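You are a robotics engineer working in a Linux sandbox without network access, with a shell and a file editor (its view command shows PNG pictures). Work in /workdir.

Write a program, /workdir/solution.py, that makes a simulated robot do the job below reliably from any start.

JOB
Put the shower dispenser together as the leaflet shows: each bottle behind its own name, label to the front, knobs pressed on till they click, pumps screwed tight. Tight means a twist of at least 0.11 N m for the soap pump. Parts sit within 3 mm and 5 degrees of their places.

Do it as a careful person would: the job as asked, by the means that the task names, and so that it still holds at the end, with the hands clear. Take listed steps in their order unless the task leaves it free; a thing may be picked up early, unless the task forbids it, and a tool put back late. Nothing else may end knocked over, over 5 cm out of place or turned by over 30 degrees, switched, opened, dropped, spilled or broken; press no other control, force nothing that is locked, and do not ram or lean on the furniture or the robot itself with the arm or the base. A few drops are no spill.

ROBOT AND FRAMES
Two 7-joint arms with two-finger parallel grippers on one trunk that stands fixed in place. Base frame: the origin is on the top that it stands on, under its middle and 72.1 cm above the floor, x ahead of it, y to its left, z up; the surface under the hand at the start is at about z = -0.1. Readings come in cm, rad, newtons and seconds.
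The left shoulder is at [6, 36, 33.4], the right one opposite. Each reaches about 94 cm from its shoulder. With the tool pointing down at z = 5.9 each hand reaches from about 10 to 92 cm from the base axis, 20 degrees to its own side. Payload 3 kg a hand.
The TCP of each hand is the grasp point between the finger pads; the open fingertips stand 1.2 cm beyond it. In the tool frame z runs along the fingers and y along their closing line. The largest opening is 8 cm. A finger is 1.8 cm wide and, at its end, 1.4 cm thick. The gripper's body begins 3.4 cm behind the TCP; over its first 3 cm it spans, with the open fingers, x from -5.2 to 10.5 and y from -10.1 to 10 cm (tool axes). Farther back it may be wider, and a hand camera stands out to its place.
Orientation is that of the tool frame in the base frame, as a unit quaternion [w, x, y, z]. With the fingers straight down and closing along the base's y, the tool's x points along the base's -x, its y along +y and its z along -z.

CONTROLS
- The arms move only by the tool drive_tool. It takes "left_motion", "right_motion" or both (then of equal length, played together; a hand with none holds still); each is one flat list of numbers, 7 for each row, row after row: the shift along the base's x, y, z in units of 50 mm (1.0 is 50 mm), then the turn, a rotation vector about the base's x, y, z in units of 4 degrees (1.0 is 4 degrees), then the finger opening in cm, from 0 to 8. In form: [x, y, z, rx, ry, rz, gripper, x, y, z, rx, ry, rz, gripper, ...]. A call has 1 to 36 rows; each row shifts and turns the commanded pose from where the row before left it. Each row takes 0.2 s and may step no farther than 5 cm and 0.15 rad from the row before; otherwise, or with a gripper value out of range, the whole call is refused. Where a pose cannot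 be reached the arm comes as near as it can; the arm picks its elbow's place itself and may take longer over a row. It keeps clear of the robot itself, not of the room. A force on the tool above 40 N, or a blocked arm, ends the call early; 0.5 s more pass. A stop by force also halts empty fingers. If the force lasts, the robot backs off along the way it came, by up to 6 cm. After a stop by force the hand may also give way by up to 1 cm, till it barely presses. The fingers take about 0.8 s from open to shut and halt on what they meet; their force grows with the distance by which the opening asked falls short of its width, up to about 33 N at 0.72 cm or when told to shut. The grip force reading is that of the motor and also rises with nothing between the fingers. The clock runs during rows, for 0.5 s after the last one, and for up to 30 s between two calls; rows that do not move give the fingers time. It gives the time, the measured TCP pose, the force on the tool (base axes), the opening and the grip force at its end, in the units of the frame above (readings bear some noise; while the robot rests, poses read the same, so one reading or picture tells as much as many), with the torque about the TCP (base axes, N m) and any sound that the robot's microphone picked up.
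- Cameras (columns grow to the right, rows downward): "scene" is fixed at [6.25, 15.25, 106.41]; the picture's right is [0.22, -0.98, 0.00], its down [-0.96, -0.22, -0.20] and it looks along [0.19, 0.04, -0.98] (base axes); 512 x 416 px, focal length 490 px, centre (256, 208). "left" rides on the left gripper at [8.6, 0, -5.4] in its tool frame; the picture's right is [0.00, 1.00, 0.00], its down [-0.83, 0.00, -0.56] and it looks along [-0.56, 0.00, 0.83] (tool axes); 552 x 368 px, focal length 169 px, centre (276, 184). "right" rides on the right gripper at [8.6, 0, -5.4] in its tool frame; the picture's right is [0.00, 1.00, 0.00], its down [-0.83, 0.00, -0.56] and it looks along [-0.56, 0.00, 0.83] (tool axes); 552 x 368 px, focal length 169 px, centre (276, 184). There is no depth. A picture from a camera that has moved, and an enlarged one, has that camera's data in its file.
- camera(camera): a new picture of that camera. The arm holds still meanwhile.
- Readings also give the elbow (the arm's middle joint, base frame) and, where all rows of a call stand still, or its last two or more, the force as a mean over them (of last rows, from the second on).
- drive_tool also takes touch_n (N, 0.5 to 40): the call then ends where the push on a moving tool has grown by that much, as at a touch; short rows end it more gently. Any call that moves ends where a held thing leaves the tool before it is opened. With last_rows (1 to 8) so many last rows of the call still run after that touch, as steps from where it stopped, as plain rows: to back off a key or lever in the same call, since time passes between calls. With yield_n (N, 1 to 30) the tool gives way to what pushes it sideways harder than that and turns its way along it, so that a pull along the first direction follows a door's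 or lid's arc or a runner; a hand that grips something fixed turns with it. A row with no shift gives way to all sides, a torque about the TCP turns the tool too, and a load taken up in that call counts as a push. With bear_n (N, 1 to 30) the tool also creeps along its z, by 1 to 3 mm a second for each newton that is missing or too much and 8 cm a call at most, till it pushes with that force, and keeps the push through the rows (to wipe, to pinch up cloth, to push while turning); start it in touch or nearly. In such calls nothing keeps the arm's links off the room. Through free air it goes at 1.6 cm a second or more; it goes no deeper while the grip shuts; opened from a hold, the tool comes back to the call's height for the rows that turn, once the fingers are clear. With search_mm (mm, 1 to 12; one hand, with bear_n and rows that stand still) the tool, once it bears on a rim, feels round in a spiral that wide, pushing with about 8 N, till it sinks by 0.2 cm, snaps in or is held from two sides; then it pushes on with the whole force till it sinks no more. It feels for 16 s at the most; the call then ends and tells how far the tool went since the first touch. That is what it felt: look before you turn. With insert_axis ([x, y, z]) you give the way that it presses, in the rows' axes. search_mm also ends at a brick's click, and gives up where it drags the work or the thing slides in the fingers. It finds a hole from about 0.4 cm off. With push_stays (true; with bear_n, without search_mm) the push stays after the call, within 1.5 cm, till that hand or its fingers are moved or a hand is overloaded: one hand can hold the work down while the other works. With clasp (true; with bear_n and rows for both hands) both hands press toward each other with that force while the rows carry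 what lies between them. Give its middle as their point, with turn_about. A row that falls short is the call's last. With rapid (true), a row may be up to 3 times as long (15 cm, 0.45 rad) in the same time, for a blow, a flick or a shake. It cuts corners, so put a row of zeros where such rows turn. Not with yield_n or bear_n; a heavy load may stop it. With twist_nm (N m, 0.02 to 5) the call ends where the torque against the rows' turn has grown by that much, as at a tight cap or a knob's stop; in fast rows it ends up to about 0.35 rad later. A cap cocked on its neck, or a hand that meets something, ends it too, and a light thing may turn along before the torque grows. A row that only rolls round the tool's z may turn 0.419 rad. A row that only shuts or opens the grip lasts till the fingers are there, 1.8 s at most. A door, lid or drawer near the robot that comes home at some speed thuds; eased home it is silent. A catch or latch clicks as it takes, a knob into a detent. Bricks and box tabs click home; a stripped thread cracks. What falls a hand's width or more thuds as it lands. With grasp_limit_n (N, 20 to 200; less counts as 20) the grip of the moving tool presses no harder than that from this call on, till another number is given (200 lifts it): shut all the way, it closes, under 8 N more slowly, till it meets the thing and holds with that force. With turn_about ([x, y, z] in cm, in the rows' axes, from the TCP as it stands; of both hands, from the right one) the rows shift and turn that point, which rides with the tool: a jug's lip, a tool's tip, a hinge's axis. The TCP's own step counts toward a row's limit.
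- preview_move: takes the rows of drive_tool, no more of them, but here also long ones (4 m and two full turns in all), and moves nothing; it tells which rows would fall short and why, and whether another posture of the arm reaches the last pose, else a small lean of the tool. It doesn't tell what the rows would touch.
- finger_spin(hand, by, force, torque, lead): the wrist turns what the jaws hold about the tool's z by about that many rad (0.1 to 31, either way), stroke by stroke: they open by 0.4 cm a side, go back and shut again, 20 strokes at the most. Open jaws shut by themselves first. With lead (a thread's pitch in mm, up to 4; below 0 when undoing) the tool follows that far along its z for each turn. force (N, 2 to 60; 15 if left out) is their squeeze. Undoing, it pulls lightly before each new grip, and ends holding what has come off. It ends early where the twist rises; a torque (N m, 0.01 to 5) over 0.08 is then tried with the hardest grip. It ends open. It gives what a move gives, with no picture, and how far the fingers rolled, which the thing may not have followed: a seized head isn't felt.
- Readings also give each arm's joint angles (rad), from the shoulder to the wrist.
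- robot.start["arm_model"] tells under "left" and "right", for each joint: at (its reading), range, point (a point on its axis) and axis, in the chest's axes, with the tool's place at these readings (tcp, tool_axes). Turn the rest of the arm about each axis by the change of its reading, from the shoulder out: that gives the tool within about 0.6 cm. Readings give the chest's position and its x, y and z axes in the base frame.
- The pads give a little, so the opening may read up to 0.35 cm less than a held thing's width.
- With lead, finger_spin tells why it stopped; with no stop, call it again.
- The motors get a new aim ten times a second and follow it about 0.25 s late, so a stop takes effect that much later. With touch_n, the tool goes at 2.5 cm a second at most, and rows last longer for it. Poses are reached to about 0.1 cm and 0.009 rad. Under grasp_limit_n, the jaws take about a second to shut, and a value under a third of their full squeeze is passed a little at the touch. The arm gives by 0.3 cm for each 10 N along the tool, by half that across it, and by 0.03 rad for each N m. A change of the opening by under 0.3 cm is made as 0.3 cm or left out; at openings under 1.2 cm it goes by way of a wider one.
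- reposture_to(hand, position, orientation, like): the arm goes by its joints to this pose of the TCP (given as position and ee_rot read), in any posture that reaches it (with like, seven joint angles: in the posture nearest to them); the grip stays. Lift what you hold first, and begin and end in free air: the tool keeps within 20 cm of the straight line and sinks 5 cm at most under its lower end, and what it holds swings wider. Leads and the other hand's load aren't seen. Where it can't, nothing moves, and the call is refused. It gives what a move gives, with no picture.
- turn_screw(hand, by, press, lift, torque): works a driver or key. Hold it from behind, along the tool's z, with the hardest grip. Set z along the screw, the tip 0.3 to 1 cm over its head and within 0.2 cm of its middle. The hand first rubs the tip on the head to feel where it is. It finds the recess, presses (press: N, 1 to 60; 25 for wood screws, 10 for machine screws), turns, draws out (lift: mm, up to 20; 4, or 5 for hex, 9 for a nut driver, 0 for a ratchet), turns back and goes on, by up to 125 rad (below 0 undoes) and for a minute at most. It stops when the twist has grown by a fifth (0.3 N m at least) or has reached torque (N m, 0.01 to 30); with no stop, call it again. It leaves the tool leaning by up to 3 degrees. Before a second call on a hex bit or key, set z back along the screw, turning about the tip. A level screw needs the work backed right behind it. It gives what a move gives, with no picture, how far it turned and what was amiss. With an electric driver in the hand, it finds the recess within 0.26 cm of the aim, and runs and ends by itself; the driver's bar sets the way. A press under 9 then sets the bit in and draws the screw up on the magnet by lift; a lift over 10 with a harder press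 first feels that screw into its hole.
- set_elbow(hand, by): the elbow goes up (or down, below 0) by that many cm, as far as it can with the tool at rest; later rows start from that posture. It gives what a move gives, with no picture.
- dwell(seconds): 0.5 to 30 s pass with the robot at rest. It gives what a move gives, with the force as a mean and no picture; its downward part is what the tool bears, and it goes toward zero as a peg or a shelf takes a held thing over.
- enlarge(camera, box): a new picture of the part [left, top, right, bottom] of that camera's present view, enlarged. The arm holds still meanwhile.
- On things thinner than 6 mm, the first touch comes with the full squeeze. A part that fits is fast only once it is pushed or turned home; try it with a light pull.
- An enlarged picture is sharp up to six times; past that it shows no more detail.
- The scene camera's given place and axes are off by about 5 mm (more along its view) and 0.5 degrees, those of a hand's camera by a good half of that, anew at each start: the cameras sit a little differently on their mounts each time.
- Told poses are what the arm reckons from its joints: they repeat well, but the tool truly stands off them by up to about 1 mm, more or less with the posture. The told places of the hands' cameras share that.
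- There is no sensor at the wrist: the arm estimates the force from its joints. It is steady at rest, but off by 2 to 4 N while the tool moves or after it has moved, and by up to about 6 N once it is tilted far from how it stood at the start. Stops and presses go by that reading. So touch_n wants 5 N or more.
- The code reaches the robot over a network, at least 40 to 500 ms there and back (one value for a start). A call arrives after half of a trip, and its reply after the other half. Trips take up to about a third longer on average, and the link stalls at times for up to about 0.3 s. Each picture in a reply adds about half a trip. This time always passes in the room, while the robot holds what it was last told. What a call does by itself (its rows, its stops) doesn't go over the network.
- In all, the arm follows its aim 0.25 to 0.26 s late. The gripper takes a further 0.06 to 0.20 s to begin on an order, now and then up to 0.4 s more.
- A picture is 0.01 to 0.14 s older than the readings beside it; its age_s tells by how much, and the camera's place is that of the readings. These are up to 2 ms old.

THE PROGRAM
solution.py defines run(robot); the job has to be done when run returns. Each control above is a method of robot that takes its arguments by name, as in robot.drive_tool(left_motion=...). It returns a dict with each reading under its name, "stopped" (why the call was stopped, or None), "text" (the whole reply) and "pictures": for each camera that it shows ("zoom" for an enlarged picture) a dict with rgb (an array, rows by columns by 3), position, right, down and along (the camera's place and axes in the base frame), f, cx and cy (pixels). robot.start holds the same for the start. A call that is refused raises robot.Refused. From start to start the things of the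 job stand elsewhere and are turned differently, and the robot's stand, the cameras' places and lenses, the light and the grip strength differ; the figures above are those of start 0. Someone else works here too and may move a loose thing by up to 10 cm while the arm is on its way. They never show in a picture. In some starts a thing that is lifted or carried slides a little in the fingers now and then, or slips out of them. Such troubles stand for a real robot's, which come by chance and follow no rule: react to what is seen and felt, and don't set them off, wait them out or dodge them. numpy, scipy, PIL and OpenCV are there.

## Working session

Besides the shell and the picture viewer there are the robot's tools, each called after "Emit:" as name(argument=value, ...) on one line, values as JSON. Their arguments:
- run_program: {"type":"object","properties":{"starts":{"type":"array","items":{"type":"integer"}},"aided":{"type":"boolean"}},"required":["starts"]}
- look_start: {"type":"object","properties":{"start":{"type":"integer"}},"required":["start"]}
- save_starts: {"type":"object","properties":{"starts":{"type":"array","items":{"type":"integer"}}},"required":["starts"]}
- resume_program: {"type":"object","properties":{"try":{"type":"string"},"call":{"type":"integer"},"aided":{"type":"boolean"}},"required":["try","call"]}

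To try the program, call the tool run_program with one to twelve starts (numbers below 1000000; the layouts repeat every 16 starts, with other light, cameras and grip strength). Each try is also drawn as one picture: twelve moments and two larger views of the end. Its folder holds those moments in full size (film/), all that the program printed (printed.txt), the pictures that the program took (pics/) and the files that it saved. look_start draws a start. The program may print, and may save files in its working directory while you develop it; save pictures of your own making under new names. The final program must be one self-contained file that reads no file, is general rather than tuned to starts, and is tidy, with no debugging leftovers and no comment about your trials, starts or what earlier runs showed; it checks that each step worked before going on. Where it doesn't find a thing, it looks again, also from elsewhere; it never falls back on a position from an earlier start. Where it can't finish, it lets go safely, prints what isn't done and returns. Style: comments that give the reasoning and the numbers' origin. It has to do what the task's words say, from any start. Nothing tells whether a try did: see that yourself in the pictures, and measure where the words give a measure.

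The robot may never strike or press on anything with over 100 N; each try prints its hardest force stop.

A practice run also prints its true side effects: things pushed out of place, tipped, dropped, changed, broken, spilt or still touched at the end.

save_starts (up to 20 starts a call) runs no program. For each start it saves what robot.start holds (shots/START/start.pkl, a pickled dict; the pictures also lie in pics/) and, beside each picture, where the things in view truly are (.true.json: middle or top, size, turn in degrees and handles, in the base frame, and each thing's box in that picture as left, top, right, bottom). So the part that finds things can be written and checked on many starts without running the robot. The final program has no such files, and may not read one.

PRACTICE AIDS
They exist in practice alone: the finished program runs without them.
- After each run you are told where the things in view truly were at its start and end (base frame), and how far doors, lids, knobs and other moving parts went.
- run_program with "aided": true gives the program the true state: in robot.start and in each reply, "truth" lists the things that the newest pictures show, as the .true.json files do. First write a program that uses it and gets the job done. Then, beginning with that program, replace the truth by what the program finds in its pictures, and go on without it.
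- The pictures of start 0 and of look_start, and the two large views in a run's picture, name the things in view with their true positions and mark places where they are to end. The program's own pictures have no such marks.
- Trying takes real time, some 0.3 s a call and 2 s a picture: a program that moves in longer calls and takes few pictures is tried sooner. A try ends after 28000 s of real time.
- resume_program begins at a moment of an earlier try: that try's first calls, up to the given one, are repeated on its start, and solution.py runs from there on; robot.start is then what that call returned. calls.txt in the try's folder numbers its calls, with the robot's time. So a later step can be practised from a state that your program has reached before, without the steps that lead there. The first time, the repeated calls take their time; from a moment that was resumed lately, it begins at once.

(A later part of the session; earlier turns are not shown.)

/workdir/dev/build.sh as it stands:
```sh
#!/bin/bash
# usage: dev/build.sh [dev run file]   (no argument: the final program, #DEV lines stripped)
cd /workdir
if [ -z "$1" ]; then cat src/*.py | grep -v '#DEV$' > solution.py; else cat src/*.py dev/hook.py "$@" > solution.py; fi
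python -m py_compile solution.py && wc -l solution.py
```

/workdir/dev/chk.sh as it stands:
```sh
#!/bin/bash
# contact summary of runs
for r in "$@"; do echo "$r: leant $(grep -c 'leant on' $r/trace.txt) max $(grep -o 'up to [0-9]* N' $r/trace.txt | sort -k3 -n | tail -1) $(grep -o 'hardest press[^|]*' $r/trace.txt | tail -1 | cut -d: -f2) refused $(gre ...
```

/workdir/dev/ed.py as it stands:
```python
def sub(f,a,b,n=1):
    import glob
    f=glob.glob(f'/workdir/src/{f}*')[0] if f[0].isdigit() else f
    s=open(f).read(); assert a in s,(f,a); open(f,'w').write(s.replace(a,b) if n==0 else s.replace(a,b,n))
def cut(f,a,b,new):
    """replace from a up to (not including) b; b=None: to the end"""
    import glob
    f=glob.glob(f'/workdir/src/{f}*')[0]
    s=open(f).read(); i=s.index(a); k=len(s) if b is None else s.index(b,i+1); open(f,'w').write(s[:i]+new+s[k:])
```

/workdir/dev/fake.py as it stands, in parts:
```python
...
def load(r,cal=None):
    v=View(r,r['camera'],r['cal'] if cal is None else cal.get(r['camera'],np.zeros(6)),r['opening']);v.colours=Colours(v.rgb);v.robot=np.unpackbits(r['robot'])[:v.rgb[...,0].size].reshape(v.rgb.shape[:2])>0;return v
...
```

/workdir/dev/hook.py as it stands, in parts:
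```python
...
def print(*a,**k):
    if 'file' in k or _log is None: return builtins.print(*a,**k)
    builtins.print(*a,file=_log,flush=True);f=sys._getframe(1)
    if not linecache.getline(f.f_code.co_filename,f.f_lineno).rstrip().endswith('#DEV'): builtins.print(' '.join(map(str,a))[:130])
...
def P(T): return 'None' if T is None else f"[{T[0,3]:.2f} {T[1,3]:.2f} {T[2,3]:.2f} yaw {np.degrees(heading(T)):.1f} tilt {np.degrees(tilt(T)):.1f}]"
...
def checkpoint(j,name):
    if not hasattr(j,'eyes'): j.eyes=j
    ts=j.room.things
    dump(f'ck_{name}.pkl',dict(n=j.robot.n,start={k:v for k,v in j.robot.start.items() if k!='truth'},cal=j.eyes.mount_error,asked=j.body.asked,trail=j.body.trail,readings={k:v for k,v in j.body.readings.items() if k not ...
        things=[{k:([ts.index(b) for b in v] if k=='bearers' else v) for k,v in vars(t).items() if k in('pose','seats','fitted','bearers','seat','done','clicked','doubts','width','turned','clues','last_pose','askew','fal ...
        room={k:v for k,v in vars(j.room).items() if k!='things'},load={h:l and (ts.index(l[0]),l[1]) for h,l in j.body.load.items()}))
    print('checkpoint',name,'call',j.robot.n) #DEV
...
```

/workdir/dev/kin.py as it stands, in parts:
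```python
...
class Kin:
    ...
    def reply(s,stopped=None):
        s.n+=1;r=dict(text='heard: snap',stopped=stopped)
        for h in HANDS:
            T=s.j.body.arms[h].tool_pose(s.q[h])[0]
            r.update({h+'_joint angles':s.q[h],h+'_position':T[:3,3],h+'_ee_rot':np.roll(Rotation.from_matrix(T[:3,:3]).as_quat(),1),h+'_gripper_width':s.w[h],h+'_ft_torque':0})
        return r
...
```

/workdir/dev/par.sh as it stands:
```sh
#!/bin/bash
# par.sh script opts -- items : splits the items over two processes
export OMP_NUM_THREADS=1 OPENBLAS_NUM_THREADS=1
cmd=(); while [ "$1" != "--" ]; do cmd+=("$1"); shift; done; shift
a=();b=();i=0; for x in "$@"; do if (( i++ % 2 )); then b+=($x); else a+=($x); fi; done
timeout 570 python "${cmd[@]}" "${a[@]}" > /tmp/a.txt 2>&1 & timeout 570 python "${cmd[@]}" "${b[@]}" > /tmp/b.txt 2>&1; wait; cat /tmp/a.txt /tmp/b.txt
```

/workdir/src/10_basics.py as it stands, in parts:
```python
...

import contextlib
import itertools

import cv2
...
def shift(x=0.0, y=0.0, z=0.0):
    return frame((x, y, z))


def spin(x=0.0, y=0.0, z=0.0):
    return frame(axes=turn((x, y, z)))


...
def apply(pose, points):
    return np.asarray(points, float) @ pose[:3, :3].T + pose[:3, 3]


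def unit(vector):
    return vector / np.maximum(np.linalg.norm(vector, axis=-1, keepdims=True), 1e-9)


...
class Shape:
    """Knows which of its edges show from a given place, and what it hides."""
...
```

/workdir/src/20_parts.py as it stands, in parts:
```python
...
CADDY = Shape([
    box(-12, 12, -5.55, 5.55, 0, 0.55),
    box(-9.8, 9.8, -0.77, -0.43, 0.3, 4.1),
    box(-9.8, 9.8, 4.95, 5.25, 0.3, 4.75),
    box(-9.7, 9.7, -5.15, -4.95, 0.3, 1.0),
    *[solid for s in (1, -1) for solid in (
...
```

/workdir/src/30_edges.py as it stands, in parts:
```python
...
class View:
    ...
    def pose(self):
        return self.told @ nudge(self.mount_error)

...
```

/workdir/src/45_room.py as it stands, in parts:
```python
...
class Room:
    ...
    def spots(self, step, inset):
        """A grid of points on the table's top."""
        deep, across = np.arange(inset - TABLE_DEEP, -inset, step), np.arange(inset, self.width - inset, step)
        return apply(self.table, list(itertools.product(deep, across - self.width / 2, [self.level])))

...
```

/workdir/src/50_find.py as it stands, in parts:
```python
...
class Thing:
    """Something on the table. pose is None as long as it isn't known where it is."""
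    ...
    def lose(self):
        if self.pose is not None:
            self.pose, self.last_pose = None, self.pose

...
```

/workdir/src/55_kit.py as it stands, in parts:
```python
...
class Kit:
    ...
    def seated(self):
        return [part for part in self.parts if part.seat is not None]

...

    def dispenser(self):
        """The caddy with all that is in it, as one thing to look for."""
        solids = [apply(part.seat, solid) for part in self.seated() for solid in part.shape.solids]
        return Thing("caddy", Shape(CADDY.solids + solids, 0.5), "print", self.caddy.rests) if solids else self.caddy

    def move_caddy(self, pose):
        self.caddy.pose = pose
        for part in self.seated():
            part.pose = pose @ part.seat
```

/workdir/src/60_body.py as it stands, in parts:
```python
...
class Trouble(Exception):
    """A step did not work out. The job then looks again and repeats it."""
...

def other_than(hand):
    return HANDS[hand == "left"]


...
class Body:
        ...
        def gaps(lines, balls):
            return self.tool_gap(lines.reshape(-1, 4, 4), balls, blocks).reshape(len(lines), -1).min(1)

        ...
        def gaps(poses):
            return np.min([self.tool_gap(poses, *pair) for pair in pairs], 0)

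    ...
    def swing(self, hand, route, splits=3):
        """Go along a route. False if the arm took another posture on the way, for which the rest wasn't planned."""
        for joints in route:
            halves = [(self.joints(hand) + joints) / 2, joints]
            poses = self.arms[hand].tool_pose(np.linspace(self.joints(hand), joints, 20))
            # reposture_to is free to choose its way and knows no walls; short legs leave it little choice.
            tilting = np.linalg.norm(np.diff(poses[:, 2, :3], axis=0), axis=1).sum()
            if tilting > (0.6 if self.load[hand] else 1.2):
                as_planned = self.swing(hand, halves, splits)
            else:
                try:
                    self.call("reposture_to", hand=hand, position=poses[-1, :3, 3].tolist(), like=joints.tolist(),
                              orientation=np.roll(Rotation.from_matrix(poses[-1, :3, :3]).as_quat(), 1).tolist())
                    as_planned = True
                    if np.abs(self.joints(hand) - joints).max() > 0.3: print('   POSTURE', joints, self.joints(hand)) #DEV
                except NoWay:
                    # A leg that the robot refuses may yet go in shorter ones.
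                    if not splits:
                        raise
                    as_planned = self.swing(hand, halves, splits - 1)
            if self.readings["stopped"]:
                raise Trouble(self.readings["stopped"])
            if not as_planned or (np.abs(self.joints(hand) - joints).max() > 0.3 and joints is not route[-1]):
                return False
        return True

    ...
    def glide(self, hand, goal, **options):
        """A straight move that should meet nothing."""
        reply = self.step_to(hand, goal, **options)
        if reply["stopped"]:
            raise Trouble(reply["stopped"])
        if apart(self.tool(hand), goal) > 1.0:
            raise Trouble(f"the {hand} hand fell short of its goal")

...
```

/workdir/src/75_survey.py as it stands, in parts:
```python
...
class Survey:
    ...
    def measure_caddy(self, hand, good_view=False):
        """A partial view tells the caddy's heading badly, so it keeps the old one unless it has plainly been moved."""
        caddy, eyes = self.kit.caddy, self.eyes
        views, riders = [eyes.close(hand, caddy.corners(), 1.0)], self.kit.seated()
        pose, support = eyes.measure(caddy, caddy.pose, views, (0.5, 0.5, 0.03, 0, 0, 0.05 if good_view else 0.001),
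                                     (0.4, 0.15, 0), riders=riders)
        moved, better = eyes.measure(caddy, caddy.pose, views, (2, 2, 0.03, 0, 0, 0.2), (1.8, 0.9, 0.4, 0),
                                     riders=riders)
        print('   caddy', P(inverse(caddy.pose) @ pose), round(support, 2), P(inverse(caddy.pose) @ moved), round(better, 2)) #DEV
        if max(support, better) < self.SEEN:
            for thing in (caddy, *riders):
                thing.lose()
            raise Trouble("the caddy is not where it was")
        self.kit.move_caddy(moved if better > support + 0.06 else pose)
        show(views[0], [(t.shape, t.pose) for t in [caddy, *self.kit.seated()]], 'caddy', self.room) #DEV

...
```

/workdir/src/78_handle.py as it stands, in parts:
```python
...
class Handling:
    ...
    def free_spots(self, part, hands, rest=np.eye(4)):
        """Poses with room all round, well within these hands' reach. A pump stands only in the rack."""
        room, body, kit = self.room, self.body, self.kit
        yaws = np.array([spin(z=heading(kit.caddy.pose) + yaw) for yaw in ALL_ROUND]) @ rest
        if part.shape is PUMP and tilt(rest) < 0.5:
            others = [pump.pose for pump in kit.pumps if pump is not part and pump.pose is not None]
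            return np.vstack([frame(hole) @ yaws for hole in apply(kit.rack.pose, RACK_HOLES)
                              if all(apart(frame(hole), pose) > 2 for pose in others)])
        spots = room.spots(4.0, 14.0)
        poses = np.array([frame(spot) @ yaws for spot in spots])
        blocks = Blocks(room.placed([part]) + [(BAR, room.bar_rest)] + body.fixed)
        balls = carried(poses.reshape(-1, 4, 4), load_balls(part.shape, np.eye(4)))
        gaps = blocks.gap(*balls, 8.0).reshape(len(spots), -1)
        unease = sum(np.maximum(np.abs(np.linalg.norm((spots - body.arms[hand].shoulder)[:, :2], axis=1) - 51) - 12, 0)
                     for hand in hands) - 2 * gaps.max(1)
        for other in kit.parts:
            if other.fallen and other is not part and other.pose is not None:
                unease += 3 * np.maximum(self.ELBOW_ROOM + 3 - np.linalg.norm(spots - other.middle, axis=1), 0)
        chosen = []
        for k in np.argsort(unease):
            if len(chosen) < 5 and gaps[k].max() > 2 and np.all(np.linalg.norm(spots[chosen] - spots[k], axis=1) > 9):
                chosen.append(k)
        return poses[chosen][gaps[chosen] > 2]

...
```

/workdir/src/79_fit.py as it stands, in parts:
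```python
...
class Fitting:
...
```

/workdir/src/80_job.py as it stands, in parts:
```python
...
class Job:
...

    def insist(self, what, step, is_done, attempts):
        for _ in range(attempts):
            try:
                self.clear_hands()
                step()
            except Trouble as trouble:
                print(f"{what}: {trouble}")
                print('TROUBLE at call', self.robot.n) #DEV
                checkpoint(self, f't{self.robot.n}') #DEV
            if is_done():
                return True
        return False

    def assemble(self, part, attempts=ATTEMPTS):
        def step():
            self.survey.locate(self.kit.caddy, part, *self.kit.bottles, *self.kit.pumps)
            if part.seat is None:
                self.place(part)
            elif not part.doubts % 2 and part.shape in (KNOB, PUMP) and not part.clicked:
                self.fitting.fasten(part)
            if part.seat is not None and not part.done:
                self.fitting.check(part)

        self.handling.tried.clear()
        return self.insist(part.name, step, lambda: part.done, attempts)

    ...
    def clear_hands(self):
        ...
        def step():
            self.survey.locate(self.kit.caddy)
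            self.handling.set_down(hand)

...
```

```bash
cd /workdir/dev && python - <<'EOF'
from ed import *
sub('78','''                     for hand in hands) - 2 * gaps.max(1)
''','''                     for hand in hands) - 2 * gaps.max(1)
        unease += np.maximum(10 - spots[:, 0], 0)       # the camera's boom is in the way of spots behind the robot
''')
EOF
./par.sh kslide.py 2 -- 9 0 1 2 3 4 5 6 7 8 10 11 12 13 14 15 | sed 's/ !\.//g; s/!sw/~/g; s/ [lr][0-9]\.[0-9] ~/ /g'
```

```text
9 OK di -0.43 | bo 0.64 s0 l0.1 | bo l3.7 n l4.0 n l4.7 n r5.6 n l5.3 n r6.6 n 0.49 n n n n n s0 r1.2 | bo 0.34 | ba r2.4 n -0.31 s0 r1.4 | kn -0.55 | kn -0.25 | pu -0.37 | pu -0.55 | pu -0.30 [66s]
1 OK di 0.59 ! s11 r0.8 | bo -0.41 s0 r0.2 | bo -0.61 | bo -0.22 s0 l0.2 | ba -0.71 s0 r0.3 | kn -0.53 | kn 0.46 | pu -0.69 | pu 0.37 | pu 0.29 [35s]
3 OK di 0.87 | bo -0.61 | bo -0.20 | bo -0.22 | ba 0.49 s0 l0.3 | kn -0.22 | kn 0.21 | pu -0.69 | pu -0.49 | pu -0.58 [19s]
5 OK di 0.59 | bo -0.50 | bo 0.23 | bo 0.45 | ba 0.29 | kn -0.33 | kn 0.45 | pu -0.44 | pu 0.47 | pu -0.69 s0 r2.0 [40s]
7 OK di -0.60 | bo -0.67 | bo 0.32 | bo 0.34 | ba -0.56 s0 l0.2 | kn -0.23 | kn -0.22 | pu 0.29 | pu 0.66 s0 r3.0 | pu 0.21 [40s]
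10 OK di l5.7 s0 0.70 ! s11 l0.8 | bo -0.69 | bo 0.48 | bo -0.68 s0 l0.2 | ba -0.49 s0 l0.1 | kn -0.31 | kn 0.31 | pu 0.37 | pu 0.27 | pu 0.66 !has no room to turn the pump l0.1 [42s]
12 OK di l4.2 s0 0.25 | bo -0.28 | bo 0.49 | bo 0.33 | ba 0.48 s0 l0.5 | kn 0.52 | kn 0.21 | pu 0.42 | pu 0.30 | pu -0.49 [28s]
14 OK di 0.56 | bo 0.39 | bo -0.49 | bo -0.52 | ba 0.29 | kn -0.53 | kn 0.31 | pu 0.44 | pu -0.69 | pu -0.65 [31s]
0 OK di 0.41 | bo -0.50 | bo 0.26 | bo -0.36 s0 r0.2 | ba 0.46 s0 l0.4 | kn -0.44 | kn -0.44 s0 l0.5 | pu -0.64 | pu 0.54 | pu 0.24 !has no room to turn the pump l0.2 [32s]
2 OK di 0.43 | bo 0.39 | bo -0.54 | bo 0.49 | ba 0.42 s0 l0.1 | kn -0.49 | kn -0.67 | pu -0.32 | pu -0.69 | pu -0.52 [19s]
4 OK di -0.61 s0 l0.6 | bo 0.28 | bo -0.67 s0 l0.1 | bo 0.52 | ba 0.43 s0 r0.1 | kn -0.65 | kn -0.26 | pu -0.45 | pu 0.22 | pu 0.47 ! hand fell short of its goal l0.1 [42s]
6 OK di 0.28 | bo 0.31 | bo -0.27 | bo 0.25 | ba 0.44 s0 l0.3 | kn -0.41 | kn -0.29 | pu -0.37 | pu 0.70 | pu -0.21 [25s]
8 OK di -0.74 s0 l0.7 | bo -0.40 | bo 0.26 | bo 0.63 | ba 0.38 s0 l0.1 | kn -0.39 | kn -0.44 | pu 0.69 | pu -0.48 | pu -0.43 [24s]
11 OK di -0.56 s0 l0.6 | bo 0.50 | bo -0.70 | bo -0.28 | ba -0.69 s0 l0.2 | kn -0.23 | kn -0.61 | pu -0.45 | pu -0.25 | pu -0.35 [37s]
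13 OK di -0.29 s0 l0.7 | bo 0.26 | bo 0.48 | bo -0.30 | ba 0.47 s0 l0.3 | kn -0.36 | kn -0.32 | pu 0.36 | pu 0.20 | pu -0.47 [29s]
15 OK di l2.9 s0 0.54 s0 l0.7 | bo 0.33 | bo -0.53 | bo 0.41 s0 l0.2 | ba 0.45 s0 l0.1 | kn -0.49 | kn -0.25 | pu 0.57 ! hand fell short of its goal l0.0 | pu -0.42 | pu -0.48 [30s]
```

```bash
cd /workdir/dev && python - <<'EOF'
from ed import *
sub('60','''def other_than(hand):''','''class Bump(Trouble):
    """A move through what should be free air has been stopped."""


def other_than(hand):''')
sub('60','''                raise Trouble(self.readings["stopped"])''','''                raise Bump(self.readings["stopped"])''')
sub('60','''            raise Trouble(reply["stopped"])''','''            raise Bump(reply["stopped"])''')
cut('55','''    def dispenser(self):''','''    def move_caddy''','''    def dispenser(self):
        """The caddy with all that is in it, as one thing to look for."""
        caddy = self.caddy
        solids = [apply(part.seat, solid) for part in self.seated() for solid in part.shape.solids]
        whole = Thing("caddy", Shape(CADDY.solids + solids, 0.5), "print", caddy.rests) if solids else copy.copy(caddy)
        whole.pose = caddy.last_pose if caddy.pose is None else caddy.pose
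        return whole

    def lose_caddy(self):
        for thing in (self.caddy, *self.seated()):
            thing.lose()

''')
sub('10','import contextlib\n','import contextlib\nimport copy\n')
sub('75','''            for thing in (caddy, *riders):
                thing.lose()
''','''            self.kit.lose_caddy()
''')
cut('80','''    def insist(''','''    def assemble(''','''    def insist(self, what, step, is_done, attempts):
        bumped = False
        for _ in range(attempts):
            try:
                self.clear_hands()
                if bumped:
                    # Something isn't where it was taken to be. Looking for the caddy also checks all round it.
                    bumped = False
                    self.kit.lose_caddy()
                step()
            except Trouble as trouble:
                print(f"{what}: {trouble}")
                bumped |= isinstance(trouble, Bump)
                print('TROUBLE at call', self.robot.n) #DEV
                checkpoint(self, f't{self.robot.n}') #DEV
            if is_done():
                return True
        return False

''')
EOF
cat > r5.py <<'EOF'
# practice only: forces relays and wrong beliefs about the caddy
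_grip=Handling.grip
_seen=set()
def grip(self,hand,part,hold):
    _grip(self,hand,part,hold)
    i=self.kit.parts.index(part)
    if part not in _seen and i in RELAY: self.uses=99
    _seen.add(part)
Handling.grip=grip
_fit=Fitting.fit
_moved=set()
def fit_(self,hand):
    part=self.body.load[hand][0];i=self.kit.parts.index(part)
    if i in MOVE and part not in _moved:
        _moved.add(part);r=np.random.default_rng(int(self.body.readings['t']*10))
        self.kit.move_caddy(shift(*r.uniform(2,7)*unit(r.normal(size=2)))@self.kit.caddy.pose@spin(z=r.normal(0,.1)))
        print('INDUCED caddy belief',P(self.kit.caddy.pose)) #DEV
    return _fit(self,hand)
Fitting.fit=fit_
RELAY={4,5,7,8,9};MOVE={0,2,4,6,8}
EOF
cd ..; dev/build.sh dev/r5.py
```

```text
2964 solution.py
```

Emit:
run_program(starts=[1003,1009,1005,1010], aided=true)

```text
start 1003: the program ran to its end; ended at 1411 s after 835 calls; force stops 0; side effects: none; picture: runs/043_start1003/film.png
truly, at the start (base frame, cm): dispenser caddy middle [35.6, -16.7, 5.2], turned -96.0 degrees; drip dish middle [18.8, -31.8, -0.1], turned -110.0 degrees; shampoo bottle middle [20.5, -1.0, 5.1], turned -90.0 degrees; conditioner bottle middle [34.8, 9.1, 5.1], turned -86.0 degrees; body wash bottle middle [28.0, 1.5, 5.1], turned -79.0 degrees; locking bar middle [43.1, 9.4, 0.5], turned -93.0 degrees; lock knob middle [28.3, -39.8, 0.2], turned -87.0 degrees; lock knob middle [26.5, -48.6, 0.2], turned -60.0 degrees; soap pump middle [40.8, -40.6, 6.4], turned -93.0 degrees; soap pump middle [40.4, -47.6, 6.4], turned -93.0 degrees; soap pump middle [40.1, -54.6, 6.4], turned -93.0 degrees; leaflet middle [56.0, -23.5, 12.4], turned -93.0 degrees
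truly, at the end (base frame, cm): dispenser caddy middle [35.6, -16.7, 5.2], turned -96.0 degrees; drip dish middle [32.7, -16.5, 0.7], turned -96.0 degrees; shampoo bottle middle [38.5, -10.2, 5.9], turned -98.0 degrees; conditioner bottle middle [37.8, -17.0, 5.9], turned -98.0 degrees; body wash bottle middle [37.1, -23.7, 5.9], turned -98.0 degrees; locking bar middle [37.7, -17.0, 9.4], turned -96.0 degrees; lock knob middle [36.6, -27.7, 10.8], turned 50.0 degrees; lock knob middle [39.0, -6.2, 10.8], turned 55.0 degrees; soap pump middle [37.5, -10.1, 7.9], turned -98.0 degrees; soap pump middle [36.8, -16.9, 7.9], turned -96.0 degrees; soap pump middle [36.1, -23.6, 7.9], turned -98.0 degrees; leaflet middle [56.0, -23.5, 12.4], turned -93.0 degrees
drip dish: the drip dish has slid in the fingers, so its way is planned anew
drip dish: the caddy is not where it was
drip dish: the drip dish slipped out of the fingers
conditioner bottle: stopped in row 7 (left hand): the force on the tool changed by as much as was asked; the commanded pose now li
locking bar: the caddy is not where it was
second knob: the caddy is not where it was
second pump: the caddy is not where it was
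second pump: the second pump has slid in the fingers, so its way is planned anew
The dispenser is put together.

start 1009: the program ran to its end; ended at 1437 s after 825 calls; force stops 0; side effects: none; picture: runs/043_start1009/film.png
truly, at the start (base frame, cm): dispenser caddy middle [37.7, 24.5, 5.1], turned -68.0 degrees; drip dish middle [22.1, 9.9, -0.1], turned -81.0 degrees; shampoo bottle middle [20.1, 53.1, 5.1], turned -82.0 degrees; conditioner bottle middle [27.5, 64.0, 5.1], turned -132.0 degrees; body wash bottle middle [29.6, 42.9, 5.1], turned -104.0 degrees; locking bar middle [38.9, 53.1, 0.4], turned -91.0 degrees; lock knob middle [34.8, 7.3, 0.1], turned -99.0 degrees; lock knob middle [29.6, 5.3, 0.1], turned -114.0 degrees; soap pump middle [38.3, 3.1, 6.4], turned -91.0 degrees; soap pump middle [38.2, -3.9, 6.4], turned -91.0 degrees; soap pump middle [38.1, -10.9, 6.4], turned -91.0 degrees; leaflet middle [59.4, 28.4, 12.4], turned -89.0 degrees
truly, at the end (base frame, cm): dispenser caddy middle [37.7, 24.5, 5.1], turned -68.0 degrees; drip dish middle [35.1, 23.4, 0.7], turned 112.0 degrees; shampoo bottle middle [37.3, 31.6, 5.9], turned -70.0 degrees; conditioner bottle middle [39.8, 25.3, 5.9], turned -70.0 degrees; body wash bottle middle [42.3, 19.0, 5.9], turned -69.0 degrees; locking bar middle [39.8, 25.4, 9.4], turned 112.0 degrees; lock knob middle [35.8, 35.3, 10.8], turned 17.0 degrees; lock knob middle [43.8, 15.3, 10.8], turned -125.0 degrees; soap pump middle [38.9, 24.9, 7.9], turned -69.0 degrees; soap pump middle [41.4, 18.6, 7.9], turned -68.0 degrees; soap pump middle [36.4, 31.3, 7.9], turned -69.0 degrees; leaflet middle [59.4, 28.4, 12.4], turned -89.0 degrees
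drip dish: the drip dish slipped out of the fingers
drip dish: the caddy is not where it was
conditioner bottle: the conditioner bottle slipped out of the fingers
conditioner bottle: the caddy is not where it was
locking bar: the caddy is not where it was
second knob: the caddy is not where it was
second pump: the caddy is not where it was
The dispenser is put together.

start 1005: the program ran to its end; ended at 1682 s after 886 calls; force stops 0; side effects: none; picture: runs/043_start1005/film.png
truly, at the start (base frame, cm): dispenser caddy middle [32.2, -19.0, 5.2], turned -80.0 degrees; drip dish middle [21.5, -50.3, -0.1], turned -104.0 degrees; shampoo bottle middle [27.9, 7.9, 5.1], turned -99.0 degrees; conditioner bottle middle [15.4, 7.2, 5.1], turned -127.0 degrees; body wash bottle middle [17.2, -11.4, 5.1], turned -60.0 degrees; locking bar middle [37.3, 8.7, 0.5], turned -92.0 degrees; lock knob middle [32.3, -35.0, 0.2], turned -100.0 degrees; lock knob middle [28.6, -39.1, 0.2], turned -105.0 degrees; soap pump middle [40.5, -41.4, 6.4], turned -87.0 degrees; soap pump middle [40.9, -48.4, 6.4], turned -87.0 degrees; soap pump middle [41.3, -55.4, 6.4], turned -87.0 degrees; leaflet middle [62.1, -29.9, 12.4], turned -81.0 degrees
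truly, at the end (base frame, cm): dispenser caddy middle [32.2, -19.0, 5.2], turned -80.0 degrees; drip dish middle [29.4, -19.5, 0.7], turned -80.0 degrees; shampoo bottle middle [33.2, -11.9, 5.9], turned -81.0 degrees; conditioner bottle middle [34.4, -18.6, 5.9], turned -81.0 degrees; body wash bottle middle [35.6, -25.3, 5.9], turned -81.0 degrees; locking bar middle [34.4, -18.7, 9.4], turned 101.0 degrees; lock knob middle [32.5, -8.0, 10.8], turned -149.0 degrees; lock knob middle [36.3, -29.2, 10.8], turned -153.0 degrees; soap pump middle [32.2, -12.1, 7.9], turned -82.0 degrees; soap pump middle [33.4, -18.8, 7.9], turned -82.0 degrees; soap pump middle [34.6, -25.5, 7.9], turned -80.0 degrees; leaflet middle [62.1, -29.9, 12.4], turned -81.0 degrees
drip dish: the caddy is not where it was
drip dish: the drip dish slipped out of the fingers
conditioner bottle: stopped in row 7 (right hand): the force on the tool changed by as much as was asked; the commanded pose now l
locking bar: the caddy is not where it was
locking bar: the locking bar slipped out of the fingers
second knob: the caddy is not where it was
second pump: the caddy is not where it was
third pump: the hand has no room to turn the pump
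The dispenser is put together.

start 1010: the program ran to its end; ended at 1109 s after 608 calls; force stops 0; side effects: none; picture: runs/043_start1010/film.png
truly, at the start (base frame, cm): dispenser caddy middle [40.7, -19.9, 6.0], turned -82.0 degrees; drip dish middle [29.3, -40.5, 0.7], turned -75.0 degrees; shampoo bottle middle [23.4, 5.8, 5.9], turned -66.0 degrees; conditioner bottle middle [26.1, 17.1, 5.9], turned -66.0 degrees; body wash bottle middle [15.9, -12.8, 5.9], turned -105.0 degrees; locking bar middle [39.6, 8.2, 1.3], turned -84.0 degrees; lock knob middle [38.3, -38.4, 1.0], turned -95.0 degrees; lock knob middle [39.3, -51.8, 1.0], turned -117.0 degrees; soap pump middle [44.9, -41.6, 7.2], turned -84.0 degrees; soap pump middle [45.7, -48.5, 7.2], turned -84.0 degrees; soap pump middle [46.4, -55.5, 7.2], turned -84.0 degrees; leaflet middle [59.2, -25.0, 13.2], turned -84.0 degrees
truly, at the end (base frame, cm): dispenser caddy middle [40.7, -19.9, 6.0], turned -82.0 degrees; drip dish middle [55.6, 29.0, 0.7], turned 159.0 degrees; shampoo bottle middle [23.4, 5.8, 5.9], turned -66.0 degrees; conditioner bottle middle [26.1, 17.1, 5.9], turned -66.0 degrees; body wash bottle middle [15.9, -12.8, 5.9], turned -105.0 degrees; locking bar middle [39.6, 8.2, 1.3], turned -84.0 degrees; lock knob middle [38.3, -38.4, 1.0], turned -95.0 degrees; lock knob middle [39.3, -51.8, 1.0], turned -117.0 degrees; soap pump middle [44.9, -41.6, 7.2], turned -84.0 degrees; soap pump middle [45.7, -48.5, 7.2], turned -84.0 degrees; leaflet middle [59.2, -25.0, 13.2], turned -84.0 degrees
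drip dish: the caddy is not where it was
drip dish: no hand can get at the drip dish
Not done: drip dish, shampoo bottle, conditioner bottle, body wash bottle, locking bar, first knob, second knob, first pump, secon
```

```bash
cd /workdir && ls runs | tail -20 && wc -l src/*.py
```

```text
041_start120
041_start121
041_start124
041_start127
042_start1000
042_start1001
042_start1002
042_start1003
042_start1004
042_start1005
042_start1006
042_start1007
042_start1008
042_start1009
042_start1010
042_start1013
043_start1003
043_start1005
043_start1009
043_start1010
   166 src/10_basics.py
    72 src/20_parts.py
   160 src/30_edges.py
    95 src/40_arm.py
   117 src/45_room.py
   251 src/50_find.py
   233 src/55_kit.py
   415 src/60_body.py
   112 src/62_route.py
   205 src/70_eyes.py
   376 src/75_survey.py
   309 src/78_handle.py
   219 src/79_fit.py
   154 src/80_job.py
  2884 total
```

```bash
cd /workdir && ls runs/043_start1010 | head -50; cat runs/043_start1010/printed.txt | head -60; wc runs/043_start1010/log.txt; cat dev/r5.py; dev/chk.sh runs/043*
```

```text
cal.pkl
calls.txt
ck_0.pkl
ck_t422.pkl
ck_t91.pkl
ck_x439.pkl
ck_x67.pkl
ex_439.pkl
ex_67.pkl
film
film.png
log.txt
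pics
printed.txt
solution.py
survey.pkl
trace.txt
v001_exam.jpg
v002_exam.jpg
v003_exam.jpg
v004_pick.jpg
v005_grip.jpg
v006_grip.jpg
v007_pick.jpg
v008_grip.jpg
v009_grip.jpg
v010_pick.jpg
v011_grip.jpg
v012_grip.jpg
v013_pick.jpg
v014_grip.jpg
v015_grip.jpg
v016_pick.jpg
v017_grip.jpg
v018_grip.jpg
v019_pick.jpg
v020_grip.jpg
v021_grip.jpg
v022_pick.jpg
v023_grip.jpg
v024_grip.jpg
v025_pick.jpg
v026_grip.jpg
v027_grip.jpg
v028_pick.jpg
v029_grip.jpg
v030_grip.jpg
v031_pick.jpg
v032_grip.jpg
v033_grip.jpg
drip dish: the caddy is not where it was
drip dish: no hand can get at the drip dish
Not done: drip dish, shampoo bottle, conditioner bottle, body wash bottle, locking bar, first knob, second knob, first pump, secon
  257  2599 14802 runs/043_start1010/log.txt
# practice only: forces relays and wrong beliefs about the caddy
_grip=Handling.grip
_seen=set()
def grip(self,hand,part,hold):
    _grip(self,hand,part,hold)
    i=self.kit.parts.index(part)
    if part not in _seen and i in RELAY: self.uses=99
    _seen.add(part)
Handling.grip=grip
_fit=Fitting.fit
_moved=set()
def fit_(self,hand):
    part=self.body.load[hand][0];i=self.kit.parts.index(part)
    if i in MOVE and part not in _moved:
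        _moved.add(part);r=np.random.default_rng(int(self.body.readings['t']*10))
        self.kit.move_caddy(shift(*r.uniform(2,7)*unit(r.normal(size=2)))@self.kit.caddy.pose@spin(z=r.normal(0,.1)))
        print('INDUCED caddy belief',P(self.kit.caddy.pose)) #DEV
    return _fit(self,hand)
Fitting.fit=fit_
RELAY={4,5,7,8,9};MOVE={0,2,4,6,8}
runs/043_start1003: leant 0 max   refused 1 posture 0 felt 0 beside 0 heard  2 snap 1 thud  cpu 111
runs/043_start1005: leant 0 max   refused 0 posture 0 felt 1 beside 0 heard  2 snap 1 thud  cpu 113
runs/043_start1009: leant 0 max   refused 0 posture 0 felt 0 beside 0 heard  2 snap  cpu 107
runs/043_start1010: leant 0 max   refused 0 posture 0 felt 0 beside 0 heard  cpu 173
```

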